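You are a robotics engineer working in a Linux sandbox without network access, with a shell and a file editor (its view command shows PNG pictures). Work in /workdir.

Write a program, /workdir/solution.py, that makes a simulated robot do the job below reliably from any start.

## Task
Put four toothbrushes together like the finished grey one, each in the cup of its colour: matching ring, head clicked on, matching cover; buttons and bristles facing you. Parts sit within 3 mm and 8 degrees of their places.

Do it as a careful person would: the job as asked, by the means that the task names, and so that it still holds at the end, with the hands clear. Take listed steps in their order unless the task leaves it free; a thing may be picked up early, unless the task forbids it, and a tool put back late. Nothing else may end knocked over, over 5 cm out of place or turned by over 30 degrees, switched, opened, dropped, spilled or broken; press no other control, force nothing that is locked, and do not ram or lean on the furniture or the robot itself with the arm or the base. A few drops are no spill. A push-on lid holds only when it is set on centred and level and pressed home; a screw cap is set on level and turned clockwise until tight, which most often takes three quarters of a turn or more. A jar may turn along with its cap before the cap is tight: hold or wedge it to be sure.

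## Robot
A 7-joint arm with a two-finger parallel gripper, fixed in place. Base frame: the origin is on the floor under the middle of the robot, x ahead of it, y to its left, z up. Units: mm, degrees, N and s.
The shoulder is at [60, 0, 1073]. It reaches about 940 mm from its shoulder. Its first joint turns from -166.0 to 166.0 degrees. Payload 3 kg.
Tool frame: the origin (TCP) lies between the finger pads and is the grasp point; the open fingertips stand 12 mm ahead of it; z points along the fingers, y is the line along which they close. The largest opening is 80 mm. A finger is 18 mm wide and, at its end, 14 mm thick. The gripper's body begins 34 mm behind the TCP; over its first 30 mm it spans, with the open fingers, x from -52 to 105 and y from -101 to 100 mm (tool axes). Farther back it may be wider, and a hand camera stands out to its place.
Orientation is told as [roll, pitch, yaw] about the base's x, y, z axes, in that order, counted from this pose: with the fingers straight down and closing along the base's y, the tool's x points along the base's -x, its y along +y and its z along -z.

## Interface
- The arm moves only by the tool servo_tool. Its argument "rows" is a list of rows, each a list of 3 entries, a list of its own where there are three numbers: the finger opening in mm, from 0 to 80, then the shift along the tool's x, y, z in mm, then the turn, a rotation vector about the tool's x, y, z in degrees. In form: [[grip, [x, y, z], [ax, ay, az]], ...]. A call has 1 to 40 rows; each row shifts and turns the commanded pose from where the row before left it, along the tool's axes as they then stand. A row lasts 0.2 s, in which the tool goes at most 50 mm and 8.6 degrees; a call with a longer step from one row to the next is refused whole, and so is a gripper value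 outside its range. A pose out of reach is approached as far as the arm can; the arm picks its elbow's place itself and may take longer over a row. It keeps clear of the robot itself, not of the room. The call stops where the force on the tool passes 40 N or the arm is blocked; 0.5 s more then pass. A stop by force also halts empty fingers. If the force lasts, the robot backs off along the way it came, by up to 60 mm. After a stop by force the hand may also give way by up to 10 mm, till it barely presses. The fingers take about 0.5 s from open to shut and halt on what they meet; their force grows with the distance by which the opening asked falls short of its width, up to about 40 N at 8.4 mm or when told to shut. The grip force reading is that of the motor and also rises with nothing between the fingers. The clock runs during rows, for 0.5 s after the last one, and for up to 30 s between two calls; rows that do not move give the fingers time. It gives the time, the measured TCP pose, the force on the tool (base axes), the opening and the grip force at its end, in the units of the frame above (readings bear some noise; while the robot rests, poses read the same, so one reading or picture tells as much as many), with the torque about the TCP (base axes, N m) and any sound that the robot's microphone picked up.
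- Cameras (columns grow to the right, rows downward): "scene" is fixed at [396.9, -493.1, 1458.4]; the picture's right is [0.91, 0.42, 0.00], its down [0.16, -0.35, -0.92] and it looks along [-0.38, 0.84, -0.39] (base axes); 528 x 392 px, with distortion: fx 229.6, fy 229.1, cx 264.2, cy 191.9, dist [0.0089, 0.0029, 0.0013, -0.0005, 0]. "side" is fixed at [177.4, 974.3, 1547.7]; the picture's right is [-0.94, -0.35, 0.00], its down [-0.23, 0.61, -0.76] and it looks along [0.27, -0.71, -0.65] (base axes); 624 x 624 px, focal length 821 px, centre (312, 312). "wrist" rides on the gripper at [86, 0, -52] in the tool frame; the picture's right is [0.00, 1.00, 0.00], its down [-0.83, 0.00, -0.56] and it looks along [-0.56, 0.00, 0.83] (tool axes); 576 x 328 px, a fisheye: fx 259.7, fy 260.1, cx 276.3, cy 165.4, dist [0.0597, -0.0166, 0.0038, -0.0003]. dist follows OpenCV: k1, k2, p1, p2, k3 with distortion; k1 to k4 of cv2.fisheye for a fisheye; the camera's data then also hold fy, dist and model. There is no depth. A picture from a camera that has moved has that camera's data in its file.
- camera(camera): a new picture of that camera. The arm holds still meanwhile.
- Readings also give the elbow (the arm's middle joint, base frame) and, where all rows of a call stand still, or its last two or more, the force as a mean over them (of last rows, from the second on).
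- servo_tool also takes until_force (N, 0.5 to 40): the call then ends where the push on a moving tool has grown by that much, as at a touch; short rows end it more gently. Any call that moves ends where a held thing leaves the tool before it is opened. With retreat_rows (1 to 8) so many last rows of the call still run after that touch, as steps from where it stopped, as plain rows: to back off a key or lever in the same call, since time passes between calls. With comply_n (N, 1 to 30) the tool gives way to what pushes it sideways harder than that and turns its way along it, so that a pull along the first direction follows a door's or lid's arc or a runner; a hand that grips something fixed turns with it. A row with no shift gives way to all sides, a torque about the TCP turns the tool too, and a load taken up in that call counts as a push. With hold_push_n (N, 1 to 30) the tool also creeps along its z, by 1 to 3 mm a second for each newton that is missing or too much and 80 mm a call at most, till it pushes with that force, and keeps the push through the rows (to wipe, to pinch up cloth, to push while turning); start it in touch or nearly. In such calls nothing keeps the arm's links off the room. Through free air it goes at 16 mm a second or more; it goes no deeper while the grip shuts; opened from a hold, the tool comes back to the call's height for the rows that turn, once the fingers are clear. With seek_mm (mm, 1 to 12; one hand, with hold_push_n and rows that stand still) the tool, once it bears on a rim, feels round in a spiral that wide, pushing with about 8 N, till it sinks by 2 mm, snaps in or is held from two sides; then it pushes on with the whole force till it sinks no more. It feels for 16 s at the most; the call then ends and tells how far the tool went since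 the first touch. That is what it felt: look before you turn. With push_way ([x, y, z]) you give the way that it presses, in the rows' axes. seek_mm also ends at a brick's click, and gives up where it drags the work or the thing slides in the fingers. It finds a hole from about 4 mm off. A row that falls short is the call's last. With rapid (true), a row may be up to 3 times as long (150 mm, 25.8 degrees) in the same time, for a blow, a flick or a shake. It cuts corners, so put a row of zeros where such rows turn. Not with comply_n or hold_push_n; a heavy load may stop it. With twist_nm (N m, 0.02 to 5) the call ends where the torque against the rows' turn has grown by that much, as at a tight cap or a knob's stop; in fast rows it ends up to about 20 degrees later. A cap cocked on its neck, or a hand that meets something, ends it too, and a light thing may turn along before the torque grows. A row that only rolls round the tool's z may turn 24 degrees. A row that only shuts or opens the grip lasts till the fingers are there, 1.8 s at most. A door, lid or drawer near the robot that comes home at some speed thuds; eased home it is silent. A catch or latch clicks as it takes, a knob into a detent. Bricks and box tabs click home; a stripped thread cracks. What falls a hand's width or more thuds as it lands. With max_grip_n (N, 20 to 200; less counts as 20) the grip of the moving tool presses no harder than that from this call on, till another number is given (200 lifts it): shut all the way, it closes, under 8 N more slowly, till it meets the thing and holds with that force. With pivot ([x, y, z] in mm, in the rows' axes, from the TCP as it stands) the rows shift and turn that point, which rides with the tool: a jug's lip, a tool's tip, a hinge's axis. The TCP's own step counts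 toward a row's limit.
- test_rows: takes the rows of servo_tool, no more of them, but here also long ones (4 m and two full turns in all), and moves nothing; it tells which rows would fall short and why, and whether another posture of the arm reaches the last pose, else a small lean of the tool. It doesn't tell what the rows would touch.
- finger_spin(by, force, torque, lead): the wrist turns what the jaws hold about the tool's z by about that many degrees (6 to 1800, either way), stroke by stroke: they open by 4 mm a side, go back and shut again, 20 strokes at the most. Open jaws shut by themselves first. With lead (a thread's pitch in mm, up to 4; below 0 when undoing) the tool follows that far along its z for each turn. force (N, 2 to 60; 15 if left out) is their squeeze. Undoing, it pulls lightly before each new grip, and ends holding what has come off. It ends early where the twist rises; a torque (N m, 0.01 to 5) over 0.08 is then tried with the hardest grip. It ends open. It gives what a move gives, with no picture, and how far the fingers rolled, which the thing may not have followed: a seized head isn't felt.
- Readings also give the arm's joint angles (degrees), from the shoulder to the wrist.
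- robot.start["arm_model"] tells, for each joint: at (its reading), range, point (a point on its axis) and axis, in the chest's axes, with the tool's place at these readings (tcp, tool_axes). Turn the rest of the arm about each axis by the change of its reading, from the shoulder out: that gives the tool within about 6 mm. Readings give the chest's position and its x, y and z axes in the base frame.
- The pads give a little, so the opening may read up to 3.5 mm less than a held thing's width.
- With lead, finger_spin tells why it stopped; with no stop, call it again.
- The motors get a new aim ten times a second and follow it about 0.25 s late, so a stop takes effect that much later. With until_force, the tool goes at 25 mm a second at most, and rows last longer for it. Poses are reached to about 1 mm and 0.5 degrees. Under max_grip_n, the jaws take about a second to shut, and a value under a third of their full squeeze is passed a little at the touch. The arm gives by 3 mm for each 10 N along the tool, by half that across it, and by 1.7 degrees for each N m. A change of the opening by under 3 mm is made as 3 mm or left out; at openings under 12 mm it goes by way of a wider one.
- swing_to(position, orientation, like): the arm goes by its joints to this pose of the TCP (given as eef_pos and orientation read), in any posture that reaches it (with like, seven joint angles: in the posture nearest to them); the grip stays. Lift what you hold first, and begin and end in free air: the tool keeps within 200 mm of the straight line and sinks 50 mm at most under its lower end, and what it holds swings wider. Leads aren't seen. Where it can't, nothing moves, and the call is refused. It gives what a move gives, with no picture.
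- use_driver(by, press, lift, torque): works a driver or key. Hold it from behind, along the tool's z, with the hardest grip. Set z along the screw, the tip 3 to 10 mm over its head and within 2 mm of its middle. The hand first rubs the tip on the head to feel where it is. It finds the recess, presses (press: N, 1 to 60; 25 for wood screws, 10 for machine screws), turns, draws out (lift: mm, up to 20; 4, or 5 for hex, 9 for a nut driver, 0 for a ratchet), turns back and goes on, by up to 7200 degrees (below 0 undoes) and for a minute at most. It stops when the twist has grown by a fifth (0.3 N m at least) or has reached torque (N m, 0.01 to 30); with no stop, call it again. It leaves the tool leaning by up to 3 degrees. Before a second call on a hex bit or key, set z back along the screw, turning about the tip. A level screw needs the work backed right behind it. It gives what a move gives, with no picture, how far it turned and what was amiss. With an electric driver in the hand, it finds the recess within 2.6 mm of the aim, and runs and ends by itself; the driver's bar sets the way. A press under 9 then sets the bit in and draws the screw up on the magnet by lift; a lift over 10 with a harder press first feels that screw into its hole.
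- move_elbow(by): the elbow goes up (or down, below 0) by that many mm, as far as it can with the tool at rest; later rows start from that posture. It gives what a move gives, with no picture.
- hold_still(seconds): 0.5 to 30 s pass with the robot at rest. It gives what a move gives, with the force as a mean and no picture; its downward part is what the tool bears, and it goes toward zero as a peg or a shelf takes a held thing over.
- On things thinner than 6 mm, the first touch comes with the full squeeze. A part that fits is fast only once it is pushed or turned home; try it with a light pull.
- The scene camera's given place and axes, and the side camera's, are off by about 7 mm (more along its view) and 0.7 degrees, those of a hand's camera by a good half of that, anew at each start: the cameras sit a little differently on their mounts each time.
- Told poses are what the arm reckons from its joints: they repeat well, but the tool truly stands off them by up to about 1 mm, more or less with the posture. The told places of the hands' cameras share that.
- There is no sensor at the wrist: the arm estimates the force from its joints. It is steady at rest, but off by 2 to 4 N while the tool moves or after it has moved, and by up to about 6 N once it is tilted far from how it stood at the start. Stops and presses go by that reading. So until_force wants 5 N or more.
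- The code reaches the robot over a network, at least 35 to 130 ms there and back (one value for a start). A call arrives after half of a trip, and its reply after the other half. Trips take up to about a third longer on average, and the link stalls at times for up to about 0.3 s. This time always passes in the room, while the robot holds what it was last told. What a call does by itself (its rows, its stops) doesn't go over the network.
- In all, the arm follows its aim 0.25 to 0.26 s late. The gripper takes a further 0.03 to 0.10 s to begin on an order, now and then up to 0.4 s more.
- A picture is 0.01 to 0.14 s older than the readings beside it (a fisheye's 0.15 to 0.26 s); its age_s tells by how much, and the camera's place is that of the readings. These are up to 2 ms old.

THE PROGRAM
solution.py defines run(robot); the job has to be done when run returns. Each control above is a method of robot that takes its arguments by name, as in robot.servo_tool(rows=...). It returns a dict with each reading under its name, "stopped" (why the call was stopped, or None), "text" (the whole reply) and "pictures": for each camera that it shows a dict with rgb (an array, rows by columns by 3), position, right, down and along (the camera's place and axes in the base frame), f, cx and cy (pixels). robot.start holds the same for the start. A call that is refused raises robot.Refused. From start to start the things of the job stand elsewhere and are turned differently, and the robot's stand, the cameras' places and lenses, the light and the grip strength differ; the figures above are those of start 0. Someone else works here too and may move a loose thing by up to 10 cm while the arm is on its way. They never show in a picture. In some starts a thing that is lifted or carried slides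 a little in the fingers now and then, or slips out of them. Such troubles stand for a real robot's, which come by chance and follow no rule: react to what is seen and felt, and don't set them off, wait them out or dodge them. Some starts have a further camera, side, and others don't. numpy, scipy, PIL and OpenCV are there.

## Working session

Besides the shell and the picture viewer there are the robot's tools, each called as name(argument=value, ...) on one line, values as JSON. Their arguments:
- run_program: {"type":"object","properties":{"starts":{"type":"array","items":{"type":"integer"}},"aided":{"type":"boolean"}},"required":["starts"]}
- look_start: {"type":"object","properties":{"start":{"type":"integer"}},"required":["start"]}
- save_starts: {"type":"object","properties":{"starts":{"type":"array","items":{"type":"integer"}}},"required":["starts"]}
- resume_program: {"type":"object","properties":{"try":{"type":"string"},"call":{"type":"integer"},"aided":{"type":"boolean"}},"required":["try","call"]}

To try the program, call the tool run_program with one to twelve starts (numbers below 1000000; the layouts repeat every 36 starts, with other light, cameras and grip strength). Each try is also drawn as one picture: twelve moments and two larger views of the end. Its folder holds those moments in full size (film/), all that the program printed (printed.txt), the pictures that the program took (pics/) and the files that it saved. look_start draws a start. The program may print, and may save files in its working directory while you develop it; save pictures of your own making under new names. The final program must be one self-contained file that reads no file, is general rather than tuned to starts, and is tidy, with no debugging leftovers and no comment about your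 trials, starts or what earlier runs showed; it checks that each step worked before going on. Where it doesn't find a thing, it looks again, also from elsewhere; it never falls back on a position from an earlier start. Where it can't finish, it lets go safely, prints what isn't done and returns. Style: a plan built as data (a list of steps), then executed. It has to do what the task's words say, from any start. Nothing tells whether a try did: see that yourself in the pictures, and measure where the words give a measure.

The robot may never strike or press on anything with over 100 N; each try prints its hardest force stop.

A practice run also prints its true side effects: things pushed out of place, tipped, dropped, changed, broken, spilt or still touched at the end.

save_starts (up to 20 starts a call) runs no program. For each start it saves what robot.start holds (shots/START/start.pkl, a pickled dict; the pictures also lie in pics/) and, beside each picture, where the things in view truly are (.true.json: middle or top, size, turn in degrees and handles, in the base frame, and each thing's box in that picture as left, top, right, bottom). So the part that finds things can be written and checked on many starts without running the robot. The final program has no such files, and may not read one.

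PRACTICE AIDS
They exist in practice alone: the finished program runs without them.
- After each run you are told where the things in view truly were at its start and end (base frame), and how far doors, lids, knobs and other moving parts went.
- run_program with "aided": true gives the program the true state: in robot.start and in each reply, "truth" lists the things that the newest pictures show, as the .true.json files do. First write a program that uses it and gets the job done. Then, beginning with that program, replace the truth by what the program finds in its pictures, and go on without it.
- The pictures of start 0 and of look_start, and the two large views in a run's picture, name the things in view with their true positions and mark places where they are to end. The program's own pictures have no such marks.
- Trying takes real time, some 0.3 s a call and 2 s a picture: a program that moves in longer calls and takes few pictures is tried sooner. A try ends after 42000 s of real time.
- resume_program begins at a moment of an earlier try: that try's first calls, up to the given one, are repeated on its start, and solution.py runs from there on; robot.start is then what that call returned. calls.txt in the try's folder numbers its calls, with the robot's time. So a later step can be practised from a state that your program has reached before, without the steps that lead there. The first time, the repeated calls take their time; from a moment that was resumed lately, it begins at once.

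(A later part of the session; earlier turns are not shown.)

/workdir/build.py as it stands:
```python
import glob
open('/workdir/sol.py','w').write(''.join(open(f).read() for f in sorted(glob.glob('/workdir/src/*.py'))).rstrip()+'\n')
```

```bash
cd /workdir && cat src/d_room.py
```

```text
# ---------------------------------------------------------------- room for the hand

def shell(spacing, *ranges):
    """Points over the faces of a box."""
    points = box(*(np.linspace(low, high, int((high - low) / spacing) + 2) for low, high in ranges))
    return points[((points == points[0]) | (points == points[-1])).any(1)]


HAND_BOXES = np.array([((-19, 19), (-101, 101), (-100, -33)),  # the gripper's body
                       ((-52, -19), (-17, 17), (-100, -43)),  # its plug
                       ((19, 72), (-16, 16), (-100, -69)),  # the camera's stalk
                       ((72, 102), (-15, 15), (-100, -46))])  # the camera
HAND = np.vstack([shell(7, *ranges) for ranges in HAND_BOXES]
                 + [lathe((30, -98), (40, -98), *((50, z) for z in range(-98, -260, -12)))])
FOREARM = shell(18, (-250, 50), (-58, 132), (-55, -20))
GAP = 6  # between an open finger and the part


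def fingers(width, opening=0):
    """The room that the fingers take between holding that width and standing open around it."""
    inner, outer = width / 2, max(width / 2 + GAP, opening / 2)
    finger = np.vstack([shell(4, (-9, 9), (inner, outer + 14), (-10, 13)),
                        shell(6, (-11, 11), (inner, outer + 19), (-33, -10))])
    return np.vstack([finger, finger * (1, -1, 1)])


def forearm(tool):
    """The underside of the forearm and wrist, for the sways that the elbow usually takes."""
    points = []
    for sway in (-.22, .22):
        wrist, elbow = wrist_and_elbow(tool, sway)
        ahead = unit(wrist - elbow)
        left = unit(np.cross(ahead, tool[:3, 2]))
        points.append(wrist + FOREARM @ np.array([ahead, left, np.cross(ahead, left)]))
    return np.vstack(points)


class Terrain:
    """The heights of all that stands on the worktop, mm by mm, widened by a few margins."""

    MARGINS = np.array([1, 2, 3, 5, 8, 11, 15])
    SPAN = 480  # from the middle to the edges

    def __init__(self, middle, bodies, blocked):
        self.corner, self.blocked = middle - self.SPAN, blocked
        heights = np.full((2 * self.SPAN,) * 2, middle[2], np.float32)
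        for body in sorted(bodies, key=lambda body: body[:, 2].max()):
            outline = cv2.convexHull(np.rint(body - self.corner)[:, 1::-1].astype(np.int32))
            cv2.fillConvexPoly(heights, outline, body[:, 2].max())
        layers = [heights]
        for radius in np.diff(self.MARGINS, prepend=0):
            disc = cv2.getStructuringElement(cv2.MORPH_ELLIPSE, (2 * radius + 1,) * 2)
            layers.append(cv2.dilate(layers[-1], disc))
        self.layers = np.stack(layers[1:], -1)

    def gaps(self, points):
        """How far the lowest of the points is over the terrain, at each margin."""
        cells = np.clip(np.rint(points - self.corner)[:, :2], 0, len(self.layers) - 1).astype(int)
        return (points[:, 2:] - self.layers[cells[:, 0], cells[:, 1]]).min(0)

    def clearance(self, tool, finger_points):
        """The margin that the hand keeps at a pose, and so on the way straight down to it.
        The fingertips may come down to what is under them."""
        kept = (self.gaps(apply(tool, finger_points)) > -2.5) & (self.gaps(apply(tool, HAND)) > self.MARGINS)
        return self.MARGINS[kept].max() if kept.any() and self.gaps(forearm(tool))[-2] > 0 else 0

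    def failures(self, tool):
        """How often the hand was blocked on its way down to about this pose."""
        return sum(is_near(tool, shift((tool - pose)[2, 3] * Z) @ pose, 10, 25) for pose in self.blocked)

    def safe_height(self, tool, load):
        """The lowest height at which the tool, with the points `load`, keeps the widest margin."""
        points = np.vstack([apply(tool, load), apply(tool, HAND), forearm(tool)])
        return tool[2, 3] - self.gaps(points)[-1] + self.MARGINS[-1]

    def arch(self, start, goal, load):
        """The corners of the shortest arch over everything between two poses."""
        way = [start] + between(start, goal, 8, 4)
        heights = np.array([max(self.safe_height(pose, load), pose[2, 3]) for pose in way])
        corners = [0]
        while corners[-1] < len(way) - 1:
            rises = heights[corners[-1] + 1:] - heights[corners[-1]]
            corners.append(corners[-1] + 1 + np.argmax((rises - 1) / np.arange(1, len(rises) + 1)))
        return [shift((heights[k] - way[k][2, 3]) * Z) @ way[k] for k in corners]

    def route(self, start, goal, load, front, worktop):
        """A short, low way between two poses that stays within reach and, if it can, over the
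        worktop: direct, or round by the front."""
        best, least = None, np.inf
        for detour in (0, 70, 140):
            stops = [start] + [shift(detour * front) @ pose for pose in (start, goal) if detour] + [goal]
            corners = [corner for a, b in zip(stops, stops[1:]) for corner in self.arch(a, b, load)] + [goal]
            legs = np.diff([pose[:3, 3] for pose in [start] + corners], axis=0)
            beyond = max(max(stretch(pose) - 708, 260 - stretch(pose), 0) for pose in corners)
            overhang = sum(max(20 - depth_inside(worktop, pose[:3, 3]), 0) for pose in stops[1:-1])
            cost = norm(legs, axis=1).sum() + abs(legs[:, 2]).sum() / 2 + 100 * beyond + 5 * overhang
            if cost < least:
                best, least = corners, cost
        return best


# ---------------------------------------------------------------- choosing grasps

# Where a part can be pinched: the TCP's pose in the part's frame before the hand leans about its
# closing axis, the width there, and a cost that is low where the pinch is deep and sure. A pinch
# that is not `exact` may turn the part, so it only serves to set it aside.
Pinch = namedtuple("Pinch", "pose width cost exact", defaults=(True,))
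PINCHES = {
    "handle": [Pinch(tool_pose(height * Z, spin), width, cost) for spin in range(0, 360, 15)
               for height, width, cost in ((133.5, 23, 25), (116, 26.5, 3), (106, 27, 0))
               if height > 110 or abs(spin % 180 - 90) <= 45],
    "ring": [Pinch(tool_pose(4.5 * Z, spin), 19, 0) for spin in range(0, 360, 10)],
    "head": [Pinch(tool_pose(height * Z, spin), 12.5, (height - 68) + (spin - 90) / 10)
             for height in (68, 76) for spin in (90, 270)]
    + [Pinch(tool_pose((0, -4.5, 70), spin), 15, 25) for spin in (0, 180)],
    "fallen head": [Pinch(tool_pose(height * Z, spin), width, cost) for spin in (90, 270)
                    for height, width, cost in ((74, 22, 0), (14, 14, 0))],
    "fallen handle": [Pinch(tool_pose(height * Z, spin), 27, ((height - 70) / 15) ** 2) for spin in (90, 270)
                      for height in (2, 20, 40, 65, 85, 106, 126)],
    "cover": [Pinch(tool_pose(height * Z, spin), 17.5 if spin % 180 else 20.8, (height - 16) / 2)
              for height in (16, 23) for spin in range(0, 360, 90)]
    + [Pinch(shift(14.4 * Z) @ turn(side * X), 28.8, 6) for side in (90, -90)],
}
Move = namedtuple("Move", "cost hold width exact goal")  # `hold` is the tool's pose in the part's frame
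Goal = namedtuple("Goal", "cost pose")


def is_near(a, b, distance, angle):
    change = inv(a) @ b
    return norm(change[:3, 3]) < distance and norm(rotvec_of(change)) < angle


def tilt_cost(tool):
    return (np.degrees(np.arccos(np.clip(-tool[2, 2], -1, 1))) / 15) ** 2 if tool[2, 2] < -.35 else np.inf


def awkwardness(tool, finger_points, terrain):
    """The cost of bringing the tool to a pose: it grows with tilt, wrist roll and lack of room."""
    if tilt_cost(tool) == np.inf or not comfortable(tool):
        return np.inf
    position, yaw, _ = tool_terms(tool)
    roll = yaw - bearing(position - SHOULDER) - MIDDLE_YAW / 2
    room = terrain.clearance(tool, finger_points)
    return 40 / room + tilt_cost(tool) + (roll / 100) ** 2 + 25 * terrain.failures(tool) if room else np.inf


def leans(part, pinch):
    """The leans of the hand about its closing axis at which it stays clear of the part itself.
    A cover is not taken squarely across the pads, since it can wedge on one that way."""
    outline = np.vstack([np.linspace(body, body * (1, 1, 0) + body[:, 2].min() * Z, 8).reshape(-1, 3)
                         for body in part.shape.pieces + part.shape.extras])
    for lean in range(-180, 180, 10 if part.upright else 5):
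        hold = pinch.pose @ turn(lean * Y)
        if tilt_cost(part.pose @ hold) < np.inf and not (part.kind == "cover" and 80 < abs(lean) < 100):
            points = apply(inv(hold), outline)[:, None]
            if not ((HAND_BOXES[..., 0] < points) & (points < HAND_BOXES[..., 1])).all(2).any():
                yield lean


def pinches(part):
    """The pinches of a part's kind and, for a small part, inexact ones from all sides."""
    yield from PINCHES[f"fallen {part.kind}" if part.fallen and not part.small else part.kind]
    for yaw in range(0, 360, 15) if part.small else ():
        tool = tool_pose(part.centre, yaw)
        yield Pinch(inv(part.pose) @ tool, np.ptp(part.bodies[0] @ tool[:3, 1]), 10 if part.upright else 50, False)


def ways_to_pinch(part, pinch, aside, terrain):
    """The ways to make a pinch, some mm off its middle. The fingertips stay above the part's
    underside, and above low things beside it."""
    lowest = min(body[:, 2].min() for body in part.bodies)
    finger_points, middle = fingers(pinch.width), part.pose @ pinch.pose
    up = unit(Z - middle[:3, 1] * middle[2, 1])  # along the pads
    square = shift(aside * np.cross(up, middle[:3, 1])) @ middle
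    for lean in leans(part, pinch) if up[2] > .8 else ():
        tips = apply(square @ turn(lean * Y), finger_points)
        least = max(0, lowest + .5 - tips[:, 2].min())
        for raised in np.unique(np.ceil(-2 - least - terrain.gaps(tips)[::2]).clip(0)):
            lift = (least + raised) / up[2]
            tool = shift(lift * up) @ square @ turn(lean * Y)
            on_pads = lift < 14 and not (aside and abs((inv(tool) @ middle)[0, 3]) > 7)
            if on_pads and (cost := awkwardness(tool, finger_points, terrain)) < np.inf:
                cost += pinch.cost + lift / 3 + raised + 3 * (lean != 0) + 2 * abs(aside)
                yield Move(cost, inv(part.pose) @ tool, pinch.width, pinch.exact, None)


def picks(part, terrain):
    """The ways to take hold of a part where it is, the best first; off its middle if it is hemmed in."""
    found = []
    for asides in ((0,), (-5, 5)):
        if least_cost(found) > 30 and (part.small or asides == (0,)):
            found += [way for pinch in pinches(part) for aside in asides
                      for way in ways_to_pinch(part, pinch, aside, terrain)]
            found.sort(key=lambda way: way.cost)
    return found


def moves(ways, goals, terrain):
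    """Those of the ways to take hold that also serve at one of the goals, the best first."""
    found, bound = [], np.inf
    for pick in ways:
        finger_points = fingers(pick.width)
        for goal in goals:
            cost, tool = pick.cost + goal.cost, goal.pose @ pick.hold
            if cost + tilt_cost(tool) < bound:
                found.append(pick._replace(cost=cost + awkwardness(tool, finger_points, terrain), goal=goal.pose))
                bound = min(bound, found[-1].cost)
    return sorted((move for move in found if move.cost < np.inf), key=lambda move: move.cost)


def least_cost(options):
    return options[0].cost if options else np.inf


def seats(part, below):
    """All the poses in which a part sits right on the one below it."""
    spins = {"ring": range(0, 360, 15), "cover": (0, 180)}.get(part.kind, (0,))
    return [Goal(0, part.seat_on(below) @ turn(spin * Z)) for spin in spins]
```

```bash
cd /workdir && cat src/e_scene.py
```

```text
# ---------------------------------------------------------------- the scene

FOUND = .45  # the share of its outline by which a part counts as seen
BOARD_THICKNESS = 8
CUP_PITCH = 50
HOLDER, PEG = (18, 16), (2, 12)  # radius and height of what the handles and the heads come standing on

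# The leans at which a part may be let go, and their costs: from a small one it rights itself.
SET_DOWN = {"handle": ((0, 0), (90, 90)), "ring": ((0, 0), (35, 3), (90, 60)),
            "head": ((0, 0), (90, 90)), "cover": ((0, 0), (13, 3), (20, 12), (90, 60), (120, 63))}


def is_seen(part):
    return part.match > FOUND * (.5 if part.colour == "white" else 1)


def is_taken(place, parts, margin=2):
    """Whether one of the parts is at a place."""
    for part in parts:
        width, _, length = part.shape.size
        local = apply(inv(part.pose), place)
        if norm(local - np.clip(local[2], 0, length) * Z) < width / 2 + margin:
            return True
    return False


def is_next(part, stack):
    return KINDS.index(part.kind) == len(stack) and part.colour in (stack[0].colour, "white")


def row_frame(parts):
    """A frame in the middle of a row of parts, with y square to it and away from the robot."""
    feet = np.array([part.foot for part in parts])
    middle = np.append(feet[:, :2].mean(0), np.median(feet[:, 2]))
    across = np.cross(Z, np.linalg.svd(feet - middle)[2][0])
    return shift(middle) @ turn((bearing(across * np.sign(across @ (middle - SHOULDER))) - 90) * Z)


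def find_handles(views, spot):
    """One standing handle of each colour, all at one level."""
    points = spot + lattice(*[np.arange(-450, 451, 6)] * 2, np.arange(-200, 201, 8))
    handles = []
    for colour, share in zip(COLOURS, votes(views, points, COLOURS) ** 2):
        trials = [recognise("handle", colour, place, STANDING, views)
                  for place in peaks(share, points, (0, 12), 135)[:6]]
        if trials and best_of(trials).match > .35:
            handles.append(best_of(trials))
    return handles if len(handles) == 4 and np.ptp([handle.foot[2] for handle in handles]) < 25 else None


def find_cups(views, spot):
    """One cup of each colour, known by its rim and by standing in a row with the others."""
    points = spot + lattice(*[np.arange(-400, 401, 3)] * 2, np.arange(18, 55, 4))
    rims = [peaks(share, points, (13, 19), 4)[:6] for share in votes(views, points, COLOURS) ** 2]
    for row in itertools.product(*rims):
        cups = [Part("cup", colour, shift(rim - 24 * Z)) for colour, rim in zip(COLOURS, row)]
        along, across, _ = apply(inv(row_frame(cups)), np.array(row)).T
        pitches = np.diff(np.sort(along)) / CUP_PITCH
        if np.ptp(across) < 8 and pitches.sum() < 4.2 and abs(pitches - np.rint(pitches).clip(1)).max() < .15:
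            return cups
    return None


def agreement(views, points):
    """How well the fine detail of the views agrees at each point of a lattice: high on a surface."""
    total, energy, count = np.zeros((3,) + points.shape[:-1], np.float32)
    for view in views:
        level = np.log(view.rgb.mean(2, dtype=np.float32) + 10)
        detail = np.tanh((cv2.GaussianBlur(level, (0, 0), 1.2) - cv2.GaussianBlur(level, (0, 0), 3)) / .04)
        pixels = view.project(points)
        shown = view.shows(pixels)
        seen = shown * sample(detail, pixels)
        total += seen
        energy += seen ** 2
        count += shown
    shared, whole = (ndimage.uniform_filter(a, (7, 7, 1))
                     for a in (total ** 2 - energy, (energy + .05 * count) * (count - 1)))
    return shared / (whole + 4)


class Scene:
    """What the pictures have shown: the parts, and all that the hand has to keep clear of."""

    def __init__(self, arm):
        self.arm = arm
        self.camera = Camera(arm.robot.start["pictures"]["wrist"], arm.pose)
        self.stacks = {}  # for each colour: the cup, then what is fitted on it
        self.loose = []
        self.frame = None  # in the middle of the work, on the board's top, y away from the robot
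        self.half_width = self.board = None
        self.worktop = None  # points under which there is known to be worktop
        self.fixtures = []
        self.pegs = []  # where the heads stood
        self.first_sight = [], []  # the first views, and the parts as they stood in them
        self.sidesteps = itertools.cycle((0, -35, 35))
        self.blocked = []  # tool poses that the hand did not get down to

    # -- looking

    def look(self):
        picture = self.arm.robot.camera(camera="wrist")["pictures"]["wrist"]
        return View(picture, self.arm.opening, self.camera)

    def look_from(self, position, yaw):
        """A picture from high up, from as near to the position as the arm easily gets."""
        with suppress(Setback):
            self.arm.move(within_reach(tool_pose(position, yaw)))
        return self.look()

    def survey(self):
        """Pictures of the work area from the front, above and behind; each time from other places."""
        rows = ((-230, 0, (-1, -.33, .33, 1)), (-80, 35, (1, .33, -.33, -1)),
                (40, 85, (-1.2, -.4, .4, 1)), (130, 160, (.5, -.4)))
        views, aside = [], next(self.sidesteps)
        for depth, angle, stations in rows:
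            for station in stations:
                yaw = bearing(self.frame[:3, 1]) + (angle if angle > 90 else angle * np.sign(station))
                lens = apply(self.frame, np.array([station * self.half_width + aside, depth, 290]))
                views.append(self.look_from(lens + 87 * heading(yaw), yaw))
        return views

    def find_work(self):
        """Look around for four colours side by side, then make out the handles and cups there."""
        position, yaw, _ = tool_terms(self.arm.pose)
        lookout = np.append(position[:2], max(position[2], SHOULDER[2] + 120))
        self.arm.move(tool_pose(lookout, yaw))
        views = []
        for turns in ((-45, 45), (0, -90), (90, 150)):
            glances = [self.look_from(lookout, bearing(lookout - SHOULDER) + angle) for angle in turns]
            self.camera.learn_cast(glances)
            mixed = np.min([[view.specks(colour) for view in glances] for colour in COLOURS], axis=0)
            k, row, column = np.unravel_index(mixed.argmax(), mixed.shape)
            ray = glances[k].ray(np.array([column, row]))
            spot = glances[k].pose[:3, 3] + ray * 330 / max(-ray[2], .4)
            over, outward = np.append(spot[:2], lookout[2]), bearing(spot - SHOULDER)
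            views += glances + [self.look_from(over - 150 * heading(outward + angle), outward + angle / 2)
                                for angle in (55, 0, -55)]
            self.camera.learn_cast(views[-3:])
            self.camera.learn_place(views)
            handles = find_handles(views, spot)
            cups = handles and find_cups(views, np.append(spot[:2], handles[0].foot[2]))
            if cups:
                return handles, cups
        raise Setback("no handles and cups are to be seen")

    # -- the first survey

    def explore(self):
        handles, cups = self.find_work()
        self.set_frame(handles, cups)
        views = self.survey()
        self.camera.learn_cast(views)
        self.camera.learn_place(views)
        fit(handles, views, LEVEL, (9, 7, 5, 3, 2, 2), calibrate=True)
        fit(cups, views, LEVEL, (9, 7, 5, 3, 2))
        self.set_frame(handles, cups)
        self.stacks = {cup.colour: [cup] for cup in cups}
        self.loose = list(handles)
        self.find_board(views)
        self.find_missing(views)
        if self.missing():
            views += self.survey()
            self.find_missing(views)
        fit([part for part in self.loose if part.kind != "head"], views, LEVEL, (3, 2, 2), calibrate=True)
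        fit(cups, views, LEVEL, (3, 2, 2))
        self.set_frame(handles, cups)
        for part in self.loose:
            if part.shape.marks:
                self.square_up(part, views)
                self.fixtures.append(part.foot + lathe(HOLDER if part.kind == "handle" else PEG))
        self.pegs = [part.foot for part in self.loose if part.kind == "head"]
        self.find_rack(cups, views)
        self.find_clutter(row_frame(handles), views)
        self.worktop = np.vstack([self.board, *self.fixtures, *(part.foot for part in self.parts)])
        if not self.missing():
            self.first_sight = views, [replace(part) for part in self.parts]

    def set_frame(self, handles, cups):
        row = row_frame(handles)
        feet = apply(inv(row), np.array([part.foot for part in handles + cups]))
        self.frame = row @ shift((feet.min(0) + feet.max(0)) * (.5, .5, 0))
        self.half_width = np.ptp(feet[:, 0]) / 2

    def area(self, cell, heights, rim=150):
        width = self.half_width + rim
        return apply(self.frame, lattice(np.arange(-width, width, cell), np.arange(-250, 250, cell), heights))

    def square_up(self, part, views):
        """Find which way a standing part faces; nearly square to the row counts as square."""
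        face(part, views)
        if part.upright and norm(rotvec_of(inv(self.frame) @ part.pose)) < (10 if part.kind == "handle" else 25):
            part.pose = moved_to(self.frame, part.foot)

    def find_board(self, views):
        points = self.area(2, (0,))[:, :, 0]
        labels, _ = ndimage.label(ndimage.binary_opening(votes(views, points, ["wood"])[0] > .4, iterations=3))
        wood = points[labels == np.bincount(labels[labels > 0]).argmax()]
        corners = cv2.boxPoints(cv2.minAreaRect(wood[:, :2].astype(np.float32)))
        self.board = np.column_stack([corners, np.full(4, self.frame[2, 3])])

    def find_rack(self, cups, views):
        """Line the cups up, and add the rack and the finished brush, which fills its darkest free place."""
        rack = row_frame(cups)
        along = np.array([apply(inv(rack), cup.foot)[0] for cup in cups])
        places = np.rint((along - along[0]) / CUP_PITCH) * CUP_PITCH
        places -= places.mean()
        for cup, place in zip(cups, places):
            cup.pose = rack @ shift(place * X)

        def brightness(place):
            axis = apply(rack, box((place,), (0,), range(20, 135, 5)))
            return np.median([sample(view.rgb, view.project(axis)) for view in nearest_views(views, axis[10], 8)])

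        spare = [place + side * CUP_PITCH for place in places for side in (-1, 1)]
        model = min((place for place in spare if abs(places - place).min() > 1), key=brightness)
        ends = min(model, *places) - 30, max(model, *places) + 30
        self.fixtures.append(apply(rack, box(ends, (-40, 40), (0,))))
        pose = rack @ shift(model * X)
        for kind, shape in SHAPES.items():
            pose = pose @ shift(shape.seat)
            self.fixtures += Part(kind, "grey", pose).bodies
        nearest_first = sorted(zip(abs(places - model), COLOURS))
        self.stacks = {colour: self.stacks[colour] for _, colour in nearest_first}

    def find_clutter(self, row, views):
        """Whatever stands behind the row of handles counts as a fixture, but for the parts and
        the echoes of their edges."""
        halos = [part.centre + lathe((45, 28)) for part in self.loose]
        known = Terrain(self.frame[:3, 3] - BOARD_THICKNESS * Z, self.fixtures + halos, [])
        points = self.area(2.5, np.arange(-14, 240, 6), rim=170)
        points = points[:, apply(inv(row), points[0, :, 0])[:, 1] > 50]
        share = agreement(views, points)
        crest = (share == ndimage.maximum_filter(share, (1, 1, 15))) & (points[..., 2] > self.frame[2, 3] + 12)
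        surface = ndimage.binary_dilation(crest & (share > .48), np.ones((5, 5, 3)), 6, crest & (share > .31))
        for point in points[::2, ::2][surface[::2, ::2]]:
            if known.gaps(point[None])[-1] > 12:
                half = 2.5 + ((point[2] - self.frame[2, 3]) / 55) ** 2
                self.fixtures.append(point + box((-half, half), (-half, half), (4,)))

    # -- keeping track of the parts

    @property
    def parts(self):
        return self.loose + [part for stack in self.stacks.values() for part in stack]

    def terrain(self, parts=None, without=()):
        parts = self.parts if parts is None else parts
        bodies = [body for part in parts if part not in without for body in part.bodies]
        return Terrain(self.frame[:3, 3] - BOARD_THICKNESS * Z, [self.board] + self.fixtures + bodies, self.blocked)

    def moves(self, part, goals, stack=(), parts=None):
        """The grasps that take a part from where it is to one of the goals, on that stack."""
        own = self.stack_of(part)
        ways = [pick for pick in picks(part, self.terrain(parts, own)) if pick.exact or not stack]
        return moves(ways, goals, self.terrain(parts, [*own, *stack]))

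    def missing(self):
        """The kind and colour of each part whose place is not known."""
        wanted = Counter((kind, "white" if kind == "head" else colour)
                         for kind in ("handle", "cover", "ring", "head") for colour in COLOURS)
        return list((wanted - Counter((part.kind, part.colour) for part in self.parts)).elements())

    def free_places(self, kind, tint, views):
        """Where something of a tint and about a part's size shows that is not accounted for."""
        points, size = self.area(3, np.arange(-12, 45, 3)), SHAPES[kind].size
        places = peaks(votes(views, points, [tint])[0], points, (0, size[0] / 2), min(size))
        return [place for place in places if not (is_taken(place, self.parts) or self.is_background(place, tint))]

    def is_background(self, place, tint):
        """Whether a place had that tint already when all parts were known to be elsewhere."""
        views, parts = self.first_sight
        return views and votes(views, place[None], [tint]).item() > .5 and not is_taken(place, parts, 12)

    def candidates(self, kind, colour, views):
        """Batches of fits of such a part: first as it would normally rest, then as if fallen."""
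        views = self.unhidden(views, kind)
        places = self.free_places(kind, colour, views)
        if kind in RESTING:
            trials = []
            while places[len(trials):10] and not any(trial.match > .8 for trial in trials):
                trials.append(recognise(kind, colour, places[len(trials)], RESTING[kind], views))
            yield trials
            return
        middles = [np.append(place[:2], self.frame[2, 3] + SHAPES[kind].size[2] / 2)
                   for place in places if kind == "handle" or depth_inside(self.board, place) > 12]
        yield [recognise(kind, colour, middle, [moved_to(self.frame, 0 * X)], views) for middle in middles[:6]]
        if kind == "head":
            places = self.free_places(kind, "pale", views)
        yield [recognise_fallen(kind, colour, place, views) for place in places[:6]]

    def find_missing(self, views):
        """Search the views for each part whose place is not known."""
        for kind, colour in self.missing():
            for batch in self.candidates(kind, colour, views):
                found = [part for part in batch if is_seen(part) and not is_taken(part.centre, self.parts)]
                if found:
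                    self.loose.append(best_of(found))
                    self.refit(self.loose[-1], views)
                    break

    def unhidden(self, views, kind):
        handles = [part for part in self.parts if part.kind == "handle" and kind in RESTING]
        return [view.past(handles) for view in views]

    def refit(self, part, views):
        views = nearest_views(self.unhidden(views, part.kind), part.centre, 10)
        settle(part, views)
        if part.upright and not part.small:
            self.square_up(part, views)

    def review(self):
        """Survey again: follow what has shifted, and search for what is no longer in its place."""
        self.update(self.survey())

    def update(self, views):
        self.find_board(views)
        for part in self.loose:
            self.refit(part, views)
        print("   lost", [str(part) for part in self.loose if not is_seen(part)])
        self.loose = [part for part in self.loose if is_seen(part)]
        self.find_missing(views)
        for stack, (kind, colour) in itertools.product(self.stacks.values(), self.missing()):
            part = Part(kind, colour, stack[-1].pose @ shift(SHAPES[kind].seat))
            if is_next(part, stack) and rate(part, nearest_views(views, part.centre, 8)) > FOUND / 2:
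                stack.append(part)

    def stack_of(self, part):
        return next((stack for stack in self.stacks.values() if part in stack), [part])

    @staticmethod
    def track(stack, view):
        """Follow a brush's handle in a close view; gives the shift."""
        seen = replace(stack[1])
        fit([seen], [view], (.3, .3, .01, .01, .01, .01))
        offset = seen.foot - stack[1].foot
        print("   track", round(seen.match, 2), offset.round(1))
        if seen.match < FOUND / 2 or norm(offset) > 3:
            return 0 * offset
        for part in stack[1:]:
            part.pose = shift(offset) @ part.pose
        return offset

    def resting_poses(self, part):
        """Goals for a part on the emptiest spots of the board, or a free peg: upright if the hand can."""
        others = [body for other in self.parts if other is not part for body in other.bodies]
        others = np.vstack(others + self.fixtures + [stack[0].foot + 230 * Z for stack in self.stacks.values()])
        room = {tuple(spot): (norm((others - spot)[:, :2], axis=1) - (others[:, 2] - spot[2]) / 3).min()
                for spot in self.area(20, (0,)).reshape(-1, 3) if depth_inside(self.board, spot) > 25}
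        spots = [np.array(spot) for k, spot in enumerate(sorted(room, key=room.get, reverse=True)[:6])
                 if k == 0 or room[spot] > 18]
        pegs = [peg for peg in self.pegs if not is_taken(peg, set(self.loose) - {part}, 8)]
        up = part.pose[2, :3]
        lean = norm(tilt_between(up, Z + 1e-6 * X))
        sides = [X, Y, -X, -Y] if lean > 150 else [unit(np.cross(up, Z))]
        goals = []
        for (angle, cost), side, spin in itertools.product(SET_DOWN[part.kind], sides, range(0, 360, 30)):
            placed = replace(part, pose=turn(spin * Z) @ turn(min(angle, lean) * side))
            under = np.append(placed.centre[:2], min(body[:, 2].min() for body in placed.bodies))
            for spot in pegs if part.kind == "head" and placed.upright else spots:
                # What has to lie is easiest to stand up with its top to the left of the arm.
                astray = 1 - placed.axis @ heading(bearing(spot - SHOULDER) + 85)
                goals.append(Goal(cost + 15 * astray * placed.fallen, shift(spot - under) @ placed.pose))
        return goals
```

```bash
cd /workdir && cat src/f_work.py
```

```text
# ---------------------------------------------------------------- the skills

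HOVER = 50  # the hand pauses this far above a grasp or a seat
TOUCH = 6


class Worker:
    """Carries out the steps of a plan."""

    def __init__(self, robot):
        self.arm = Arm(robot)
        self.scene = Scene(self.arm)
        self.held = self.hold = None  # the part in the fingers, and the tool's pose in its frame
        self.faults = []

    # -- getting about

    def load(self):
        """The fingers and what they hold, as points in the tool frame; the part may slide down."""
        points = [fingers(*sorted((self.arm.grip, self.arm.opening)))]
        for body in replace(self.held, pose=inv(self.hold)).bodies if self.held else []:
            points += [body, body + 10 * Z]
        return np.vstack(points)

    def travel(self, goal):
        self.arm.keep_elbow_up()
        front = -self.scene.frame[:3, 1]
        try:
            self.arm.move(*self.scene.terrain().route(self.arm.pose, goal, self.load(), front, self.scene.worktop))
        except Setback:
            self.scene.blocked.append(goal)
            raise

    def in_sight(self, part, tool, terrain):
        lens = (tool @ self.scene.camera.mount)[:3, 3]
        return terrain.gaps(np.linspace(part.centre, lens, 60)[8:])[3] > 0

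    def look_at(self, part, yaws, offset=HOVER * Z):
        """A close picture of a part, from whichever of the yaws gives the best view."""
        terrain, around = self.scene.terrain(), self.scene.terrain(without=self.scene.stack_of(part))
        options = []
        for yaw in yaws:
            tool = tool_pose(part.centre + offset, yaw)
            for _ in range(3):
                tool = within_reach(tool)
                tool[2, 3] = max(tool[2, 3], terrain.safe_height(tool, self.load()))
            flaws = terrain.failures(tool) + (not self.in_sight(part, tool, around))
            turned_back = abs(wrap(tool_terms(tool)[1] - yaw))
            options.append((norm(tool[:3, 3] - part.centre) + 3 * turned_back + 300 * flaws, tool))
        self.travel(min(options, key=lambda option: option[0])[1])
        return self.scene.look()

    def find_front(self, handle):
        """Go round a standing handle until its button is seen; gives that view."""
        for side in (0, 90, -90, 180):
            yaw = bearing(self.scene.frame[:3, 1]) + side
            view = self.look_at(handle, [yaw], 95 * Z - 60 * heading(yaw))
            face(handle, [view])
            if handle.faced:
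                handle.pose = handle.pose @ turn(spin_error(handle, view) * Z)
                return view
        raise Setback("its button is not seen")

    # -- picking up

    def choose(self, part, goals, stack=()):
        for move in self.scene.moves(part, goals, stack)[:20]:
            stops = [shift(height * Z) @ pose @ move.hold for pose in (part.pose, move.goal)
                     for height in (HOVER, 0, HOVER)]
            if self.arm.can_reach(*stops):
                self.arm.grip = move.width + 2 * GAP
                return move
        raise Setback("there is no room to grasp it")

    def fetch(self, part, goals, stack=()):
        """Look at a part closely and lift it in a grasp that suits one of the goals; gives that goal."""
        move = self.choose(part, goals(), stack)
        across, fan = np.array([70, -70, 110, -110]), np.array([0, 25, -25])
        if part.upright:
            sides = [tool_terms(part.pose @ move.hold)[1] + across]
        else:
            sides = [bearing(part.axis) + turns for turns in (fan, across, fan + 180)]
        views = [self.look_at(part, yaws) for yaws in sides]
        around = self.scene.terrain(without=[part])
        for _ in range(3):
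            grasp = part.pose @ move.hold
            self.travel(shift(HOVER * Z) @ grasp)
            views.append(self.scene.look())
            settle(part, views)
            if part.kind == "head" and part.upright:
                self.scene.square_up(part, views)
            clear = [view for view in views if self.in_sight(part, view.tool, around)] or views
            if rate(part, clear[-1:]) < FOUND / 2:
                raise Setback("it is not where it was")
            if is_near(grasp, part.pose @ move.hold, 4, 8):
                break
            move = self.choose(part, goals(), stack)
        else:
            raise Setback("its pose stays unclear")
        print("   grasp", round(move.cost), round(move.hold[2, 3]), [(round(t[1]), round(norm(t[2]))) for t in (tool_terms(part.pose @ move.hold), tool_terms(move.goal @ move.hold))])
        self.pinch(part, move)
        # Closing has centred the part between the pads and squared it to them.
        slip = (inv(part.pose @ move.hold) @ self.arm.pose)[:3, 3] * (1, 0, 1)
        self.held, self.hold = part, move.hold @ shift(slip)
        self.scene.loose.remove(part)
        self.lift()
        self.check_hold(self.scene.look())
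        return move.goal

    def lift(self):
        """Lift the held part and, near the worktop's edge, draw it in as far as there is room."""
        terrain, load, clear = self.scene.terrain(), self.load(), shift(20 * Z) @ self.arm.pose
        ends = [shift(length * heading(angle)) @ clear for length in (0, 15, 30, 45) for angle in range(0, 360, 30)]
        ends.sort(key=lambda end: -min(depth_inside(self.scene.worktop, end[:3, 3]), 40))
        roomy = (end for end in ends if all(terrain.clearance(pose, load) > 4 for pose in between(clear, end, 5, 5)))
        end = next(roomy, clear) if self.held.small else clear
        self.arm.move(clear, end, shift((HOVER - 20) * Z) @ end, step=12)

    def pinch(self, part, move):
        grasp = part.pose @ move.hold
        if all(self.arm.lower(shift(height * Z) @ grasp, TOUCH) + height > 3 for height in (25, 0, 0)):
            self.scene.blocked.append(grasp)
            raise Setback("something is in the way of the fingers")
        self.arm.set_grip(0, GENTLE if part.small else FIRM)
        least = move.width - 1.8 if part.kind == "cover" and move.exact else move.width * .4
        print("   w", self.arm.opening)
        if not least < self.arm.opening < move.width + 2.2:
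            raise Setback(f"the fingers closed to {self.arm.opening:.0f} mm")

    def check_hold(self, view):
        """See how the part sits in the fingers now; it may have slid down or swung. Tells whether
        it seems askew beyond that."""
        if self.arm.opening < EMPTY:
            raise Setback("it slipped out of the fingers")
        expected = replace(self.held, pose=view.tool @ inv(self.hold))
        if expected.kind == "handle" or expected.tint == "pale":
            return False
        if self.held.tint == "pale":
            poses = [view.tool @ shift(aside * Y) @ turn(swing * Y) @ inv(self.hold)
                     for aside in (-4, 0, 4) for swing in range(-16, 17, 4)]
        else:
            poses = [shift(-slide * Z) @ expected.pose for slide in np.arange(0, min(expected.shape.size[2], 30), 4)]
        axes = turn(tilt_between(view.tool[:3, 2], -Z)) @ view.tool
        trials = [replace(expected, pose=pose) for pose in poses]
        fit(trials, [view], (.1, .1, 2, .05, 1, .05), (8, 5, 3, 2, 2), axes, held=True)
        seen = best_of(trials)
        if seen.match > max(FOUND / 3, 1.5 * rate(expected, [view], held=True)) and norm(seen.foot - expected.foot) > 1.5:
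            print("   hold", round(seen.match, 2), round(rate(expected, [view], held=True), 2), ((seen.foot - expected.foot) @ axes[:3, :3]).round(1), rotvec_of(inv(view.tool) @ seen.pose @ self.hold).round(1))
            self.hold = inv(seen.pose) @ view.tool
        return seen.small and seen.match < FOUND

    # -- putting down

    def release(self, twist=0):
        self.held = None
        self.arm.set_grip(self.arm.opening + 2 * GAP)
        if twist:
            self.arm.move(shift(1.5 * Z) @ self.arm.pose @ turn(twist * Y))
        self.arm.rise(HOVER)

    def slide_on(self, seat, entry):
        """Lower the held part onto its seat; where it lands on the rim, feel around for the way in."""
        around = [radius * heading(angle) for radius in (2, 4) for angle in range(0, 360, 120 // radius)]
        self.arm.lower(shift((entry + 6) * Z) @ seat @ self.hold, TOUCH)
        for attempt, offset in enumerate([0 * X] * 2 + around):
            for enough in (3, entry - 7):
                short = self.arm.lower(shift(offset - 8 * Z) @ seat @ self.hold, TOUCH + 2) - 8
                print("   short", round(short, 1))
                if short < enough:
                    return
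            if attempt:
                self.arm.move(shift(offset + (short + 4) * Z) @ seat @ self.hold, step=4)
            elif self.check_hold(self.scene.look()):
                break
        raise Setback("it does not go on")

    def click(self):
        """Press down, harder and harder, until a click is heard; tells whether it is."""
        for force in (20, 28, 34):
            self.arm.lower(shift(-28 * Z) @ self.arm.pose, force)
            print("   push", force, self.arm.sounds)
            if "snap" in self.arm.sounds or "click" in self.arm.sounds:
                return True
        return False

    def sits_right(self, part, view):
        seen = replace(part)
        freedom = (.2, .2, 20, .02, .02, 30) if part.small else (.5, .5, .5, .02, .02, .02)
        fit([seen], [view], freedom, WIDE)
        error = inv(part.pose) @ seen.pose
        print("   seen", round(seen.match, 2), error[:3, 3].round(1), rotvec_of(error).round(0))
        return seen.match > FOUND / 3 and abs(error[2, 3]) < 3 and norm(rotvec_of(error)) < 8

    def put_down(self, spot):
        self.travel(shift(HOVER * Z) @ spot @ self.hold)
        self.check_hold(self.scene.look())
        part = self.held
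        if part.kind == "head" and replace(part, pose=spot).upright:
            self.slide_on(spot, PEG[1])
        for twist in (0, 15, -15):  # to wipe off what clings to a pad
            if self.arm.lower(shift(-8 * Z) @ spot @ self.hold, TOUCH) > 11:
                self.arm.lower(shift(-8 * Z) @ spot @ self.hold, TOUCH)
            self.release(twist)
            if not self.arm.feels_something():
                break
        self.arm.set_grip(80)
        part.pose = levelled(replace(part, pose=spot)).pose
        self.scene.loose.append(part)

    # -- the steps

    def explore(self):
        self.scene.explore()

    def review(self):
        self.withdraw()
        self.scene.review()

    def fit_on(self, part, colour):
        stack = self.scene.stacks[colour]
        if part.kind == "handle" and not part.faced:
            self.find_front(part)
        seat = self.fetch(part, lambda: seats(part, stack[-1]), stack)
        self.travel(shift(HOVER * Z) @ seat @ self.hold)
        view = self.scene.look()
        self.check_hold(view)
        if part.kind in ("ring", "head"):
            seat = shift(self.scene.track(stack, view)) @ seat
        self.arm.sounds = ""
        self.slide_on(seat, part.shape.entry)
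        if self.arm.opening < EMPTY:
            raise Setback("it slipped out of the fingers")
        if part.kind == "head" and not self.click():
            self.faults.append(f"the {colour} brush's head has not clicked")
        part.pose = part.seat_on(stack[-1])
        self.release()
        if not self.sits_right(part, self.scene.look()):
            raise Setback("it is not seen in its place")
        stack.append(part)

    def square(self, colour):
        """Turn a handle in its cup, a little at a time, until its button faces the robot."""
        cup, handle, *_ = stack = self.scene.stacks[colour]
        for _ in range(12):
            self.scene.track(stack, self.find_front(handle))
            spin = rotvec_of(inv(cup.pose) @ handle.pose)[2]
            print("   spin", round(spin, 1))
            if abs(spin) < 4.5:
                return
            goal = handle.pose @ turn(-np.clip(spin, -20, 20) * Z)
            move = self.choose(handle, [Goal(0, goal)])
            self.travel(shift(HOVER * Z) @ handle.pose @ move.hold)
            self.pinch(handle, move)
            self.arm.move(goal @ move.hold)
            handle.pose = goal
            self.release()
        self.faults.append(f"the {colour} brush does not face the front")

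    def set_aside(self, part):
        """Stand a part on a free spot of the board; a small one may take several goes."""
        goals = partial(self.scene.resting_poses, part)
        for _ in range(3 if part.small else 1):
            self.put_down(self.fetch(part, goals))
            if part.upright or all(move.goal[2, 2] < .5 for move in self.scene.moves(part, goals())[:1]):
                return

    def put_back(self):
        if self.held and self.arm.feels_something():
            self.put_down(self.held.pose)

    def withdraw(self):
        """Set down whatever is still held, open the fingers and go up over everything."""
        if self.held and self.arm.opening > EMPTY:
            self.arm.lower(shift(-self.arm.height_over(self.scene.frame) * Z) @ self.arm.pose, TOUCH)
        self.held = None
        if self.arm.grip == 0:
            self.arm.set_grip(self.arm.opening + 2 * GAP)
        position, yaw, _ = tool_terms(self.arm.pose)
        self.travel(within_reach(tool_pose(np.append(position[:2], self.scene.frame[2, 3] + 290), yaw)))
        self.arm.grip = 80.0


# ---------------------------------------------------------------- the plan

# `purpose` is the colour of a brush and the kind of part that it is about to get.
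Step = namedtuple("Step", "action arguments purpose", defaults=((), None))
Option = namedtuple("Option", "cost colour part aside")
EASY = 20  # a move that costs more is worth avoiding
PATIENCE = 12  # so many steps may be spent on one purpose
LAG = .8  # each brush is built so many parts behind its neighbour, which leaves room for the hand


def best_option(scene, stack, worlds):
    """The easiest way to get a brush its next part. `worlds` has the parts as they stand before each
    fit so far, and `aside` tells before which of those the part is to be set aside, if at all."""
    colour = stack[0].colour
    options = [Option(np.inf, colour, None, None)]
    choice = [part for part in scene.loose if part in worlds[-1] and is_next(part, stack)]
    for part in sorted(choice, key=lambda part: norm(part.foot - stack[0].foot)):
        if part.upright:
            cost = least_cost(scene.moves(part, seats(part, stack[-1]), stack, worlds[-1]))
            options.append(Option(cost, colour, part, None))
            if cost < EASY:
                break
        if part.small or not part.upright or options[-1].cost == np.inf:
            for moment in reversed(range(0 if part.small else len(worlds) - 1, len(worlds))):
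                cost = least_cost(picks(part, scene.terrain(worlds[moment], [part])))
                options.append(Option(cost + EASY + part.upright * moment / 4, colour, part, moment))
    return min(options, key=lambda option: option.cost)


def make_plan(scene, spent):
    """The steps that are left, up to where the scene has to be surveyed again."""
    stacks = {colour: list(stack) for colour, stack in scene.stacks.items()}
    worlds, stages = [scene.parts], []

    def urgency(stack):
        """A cover that gives trouble waits until the board is emptier."""
        colour = stack[0].colour
        return len(stack) + LAG * list(stacks).index(colour) + spent[colour, "cover"] // 2 * (len(stack) == 4) * 2

    while due := [stack for stack in stacks.values()
                  if KINDS[len(stack):] and spent[stack[0].colour, KINDS[len(stack)]] < PATIENCE]:
        due.sort(key=urgency)
        options = (best_option(scene, stack, worlds) for stack in due)
        cost, colour, part, aside = next((option for option in options if option.part), (0, due[0][0].colour, None, None))
        stack = stacks[colour]
        purpose = colour, KINDS[len(stack)]
        print(f"{colour[0]}{purpose[1][:2]}:{cost:.0f}" + ("" if aside is None else f"@{aside}"), end=" ")
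        stages.append([])
        if aside is not None:
            stages[aside].insert(0, Step(Worker.set_aside, (part,), purpose))
        if part is None or aside is not None and not part.small:
            stages[-1].append(Step(Worker.review, (), purpose))
            break
        if part.kind == "head":
            stages[-1].append(Step(Worker.square, (colour,), purpose))
        stages[-1].append(Step(Worker.fit_on, (part, colour), purpose))
        stack.append(replace(part, pose=part.seat_on(stack[-1])))
        worlds.append([stack[-1] if other is part else other for other in worlds[-1]])
    print()
    return sum(stages, [])


def execute(plan, worker, spent):
    """Carry out steps until one goes wrong; tells whether all went well."""
    for action, arguments, purpose in plan:
        spent[purpose] += 1
        print(action.__name__, *arguments, worker.arm.robot.n)
        try:
            action(worker, *arguments)
        except (Setback, worker.arm.robot.Refused) as trouble:
            print("SETBACK", worker.arm.robot.n, action.__name__.replace("_", " "), *arguments[:1], "-", trouble)
            return False
    return True


def run(robot):
    worker, spent = Worker(robot), Counter()
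    if not any(execute([Step(Worker.explore)], worker, spent) for _ in range(2)):
        print("Not done: the parts were not found.")
        return
    while plan := make_plan(worker.scene, spent):
        if not execute(plan, worker, spent):
            execute([Step(Worker.put_back)], worker, spent)
            execute([Step(Worker.review)], worker, spent)
    execute([Step(Worker.withdraw)], worker, spent)
    for colour, stack in worker.scene.stacks.items():
        if KINDS[len(stack):]:
            worker.faults.append(f"the {colour} brush lacks its {', '.join(KINDS[len(stack):])}")
    for fault in worker.faults:
        print(f"Not done: {fault}.")
```

```bash
cd /workdir && cat pv.py dv.py | head -120; python tl.py runs/027_start20 273 283 -c | cut -c1-200
```

```text
"""pv.py RUN n n n ... : wrist pictures of those calls"""
import sys,rec,numpy as np,cv2
from PIL import Image
C=rec.read(sys.argv[1]); ims=[]
for n in sys.argv[2:]:
    im=C[int(n)][2]['pictures']['wrist']['rgb'].copy(); cv2.putText(im,n,(5,20),0,.6,(255,255,0),2); ims.append(im)
k=2 if len(ims) in(2,4) else min(3,len(ims))
while len(ims)%k: ims.append(ims[0]*0)
Image.fromarray(np.vstack([np.hstack(ims[i:i+k]) for i in range(0,len(ims),k)])).save('v/s.png')
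"""dev helpers on recordings"""
import build,sys,time,pickle,glob,rec
from sol import *
import sol
np.set_printoptions(suppress=True,linewidth=200,precision=2,legacy='1.25')
L=pickle.load(open('/workdir/layouts.pkl','rb'))
def cmp(p,s,truth=None):
    c=p.foot+p.axis*(165.5/2 if p.kind=='handle' else p.shape.size[2]/2)
    if p.kind=='head': c=c-p.pose[:3,1]*2.5
    T=[t for t in (truth or L[s%36]) if p.kind in t['name']]
    if not T: return c
    t=min(T,key=lambda t:norm(t['centre']-c)); return '%s tilt %.0f/%d yaw %.0f/%d'%((c-t['centre']).round(1),np.degrees(np.arccos(min(1,p.axis[2]))),t['tilt'],bearing(p.pose[:3,0]),t['yaw'])
def overlay(v,p,size=50,k=6,held=False,reach=2):
    c=v.project(p.centre); o=c-size/2
    im=cv2.warpAffine(v.rgb,np.array([[k,0,-o[0]*k],[0,k,-o[1]*k]],float),(int(size*k),int(size*k)),flags=cv2.INTER_CUBIC)
    for col,piece in [(p.tint,b) for b in p.shape.pieces+(p.shape.extras if p.tint=='pale' else [])]+[m[:2] for m in p.shape.marks if p.kind=='head' and facing(p,m,v)>.3]:
        P,q,n=v.outline(apply(p.pose,piece)); e,ok=v.edges(q,n,col,reach); w=held|((P-p.foot)@p.axis>p.shape.hidden)
        for a,b,f,ww in zip(q,q+e[:,None]*n,ok,w):
            cv2.circle(im,((a-o)*k).astype(int),1,(255,255,255) if ww else (0,0,0),-1)
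            if f and ww: cv2.circle(im,((b-o)*k).astype(int),1,(255,0,0),-1)
    return im
def save(rows,f='/workdir/v/s.png'):
    from PIL import Image
    rows=[np.hstack(r) if isinstance(r,list) else r for r in rows]; w=max(r.shape[1] for r in rows)
    Image.fromarray(np.vstack([np.pad(r,((0,0),(0,w-r.shape[1]),(0,0))) for r in rows])).save(f)
def scene(run,stop=None):
    sc=Scene(Arm(rec.Player(run,stop))); sc.seen=[]; look=sc.look
    def lk(): v=look(); v.n=sc.arm.robot.n; sc.seen.append(v); return v
    sc.look=lk; return sc
def hmap(t,k=1):
    H=t.layers[...,0]-t.layers.min(); im=cv2.applyColorMap(np.clip(16*H**.5,0,255).astype(np.uint8),cv2.COLORMAP_TURBO)[...,::-1]
    im=cv2.warpAffine(np.ascontiguousarray(im.transpose(1,0,2)[::-1]),cv2.getRotationMatrix2D((500,500),45,1),(1000,1000))[240:760,110:890]
    return cv2.resize(im,None,fx=k,fy=k)
def explored(run,fresh=False):
    """(scene after explore, {call: View}, calls)"""
    import os; f=run+'/sc.pkl'
    if fresh or not os.path.exists(f):
        sc=scene(run); sc.explore(); del sc.look,sc.seen; [v._tints.clear() for v in sc.first_sight[0]]; sc.arm=None; pickle.dump(sc,open(f,'wb'))
    sc=pickle.load(open(f,'rb')); C=rec.read(run); V={}; w=80
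    for i,(n,kw,r) in enumerate(C):
        w=r.get('gripper_width',w)
        if n=='camera': V[i]=View(r['pictures']['wrist'],w,sc.camera); V[i].truth=r.get('truth')
    return sc,V,C
def get(sc,name): return [p for p in sc.parts if str(p)==name][0]
def replay(run,stop):
    """the worker as it was when call `stop` was due (cached)"""
    import os; f=f'{run}/w{stop}.pkl'
    if not os.path.exists(f):
        keep=[]; init=Worker.__init__
        def spy(s,r): init(s,r); keep.append(s)
        Worker.__init__=spy
        try: sol.run(rec.Player(run,stop))
        except rec.End as e: print('end',e)
        w=keep[0]; w.arm.robot=None; [v._tints.clear() for v in w.scene.first_sight[0]]; pickle.dump(w,open(f,'wb'))
    return pickle.load(open(f,'rb'))
def show(p,w,n=3): return [(round(x.cost),x.hold[:3,3].round(0),[(round(t[1]), round(norm(t[2]))) for t in [tool_terms(g@x.hold) for g in (p.pose,x.goal) if g is not None]]) for x in w[:n]]
```

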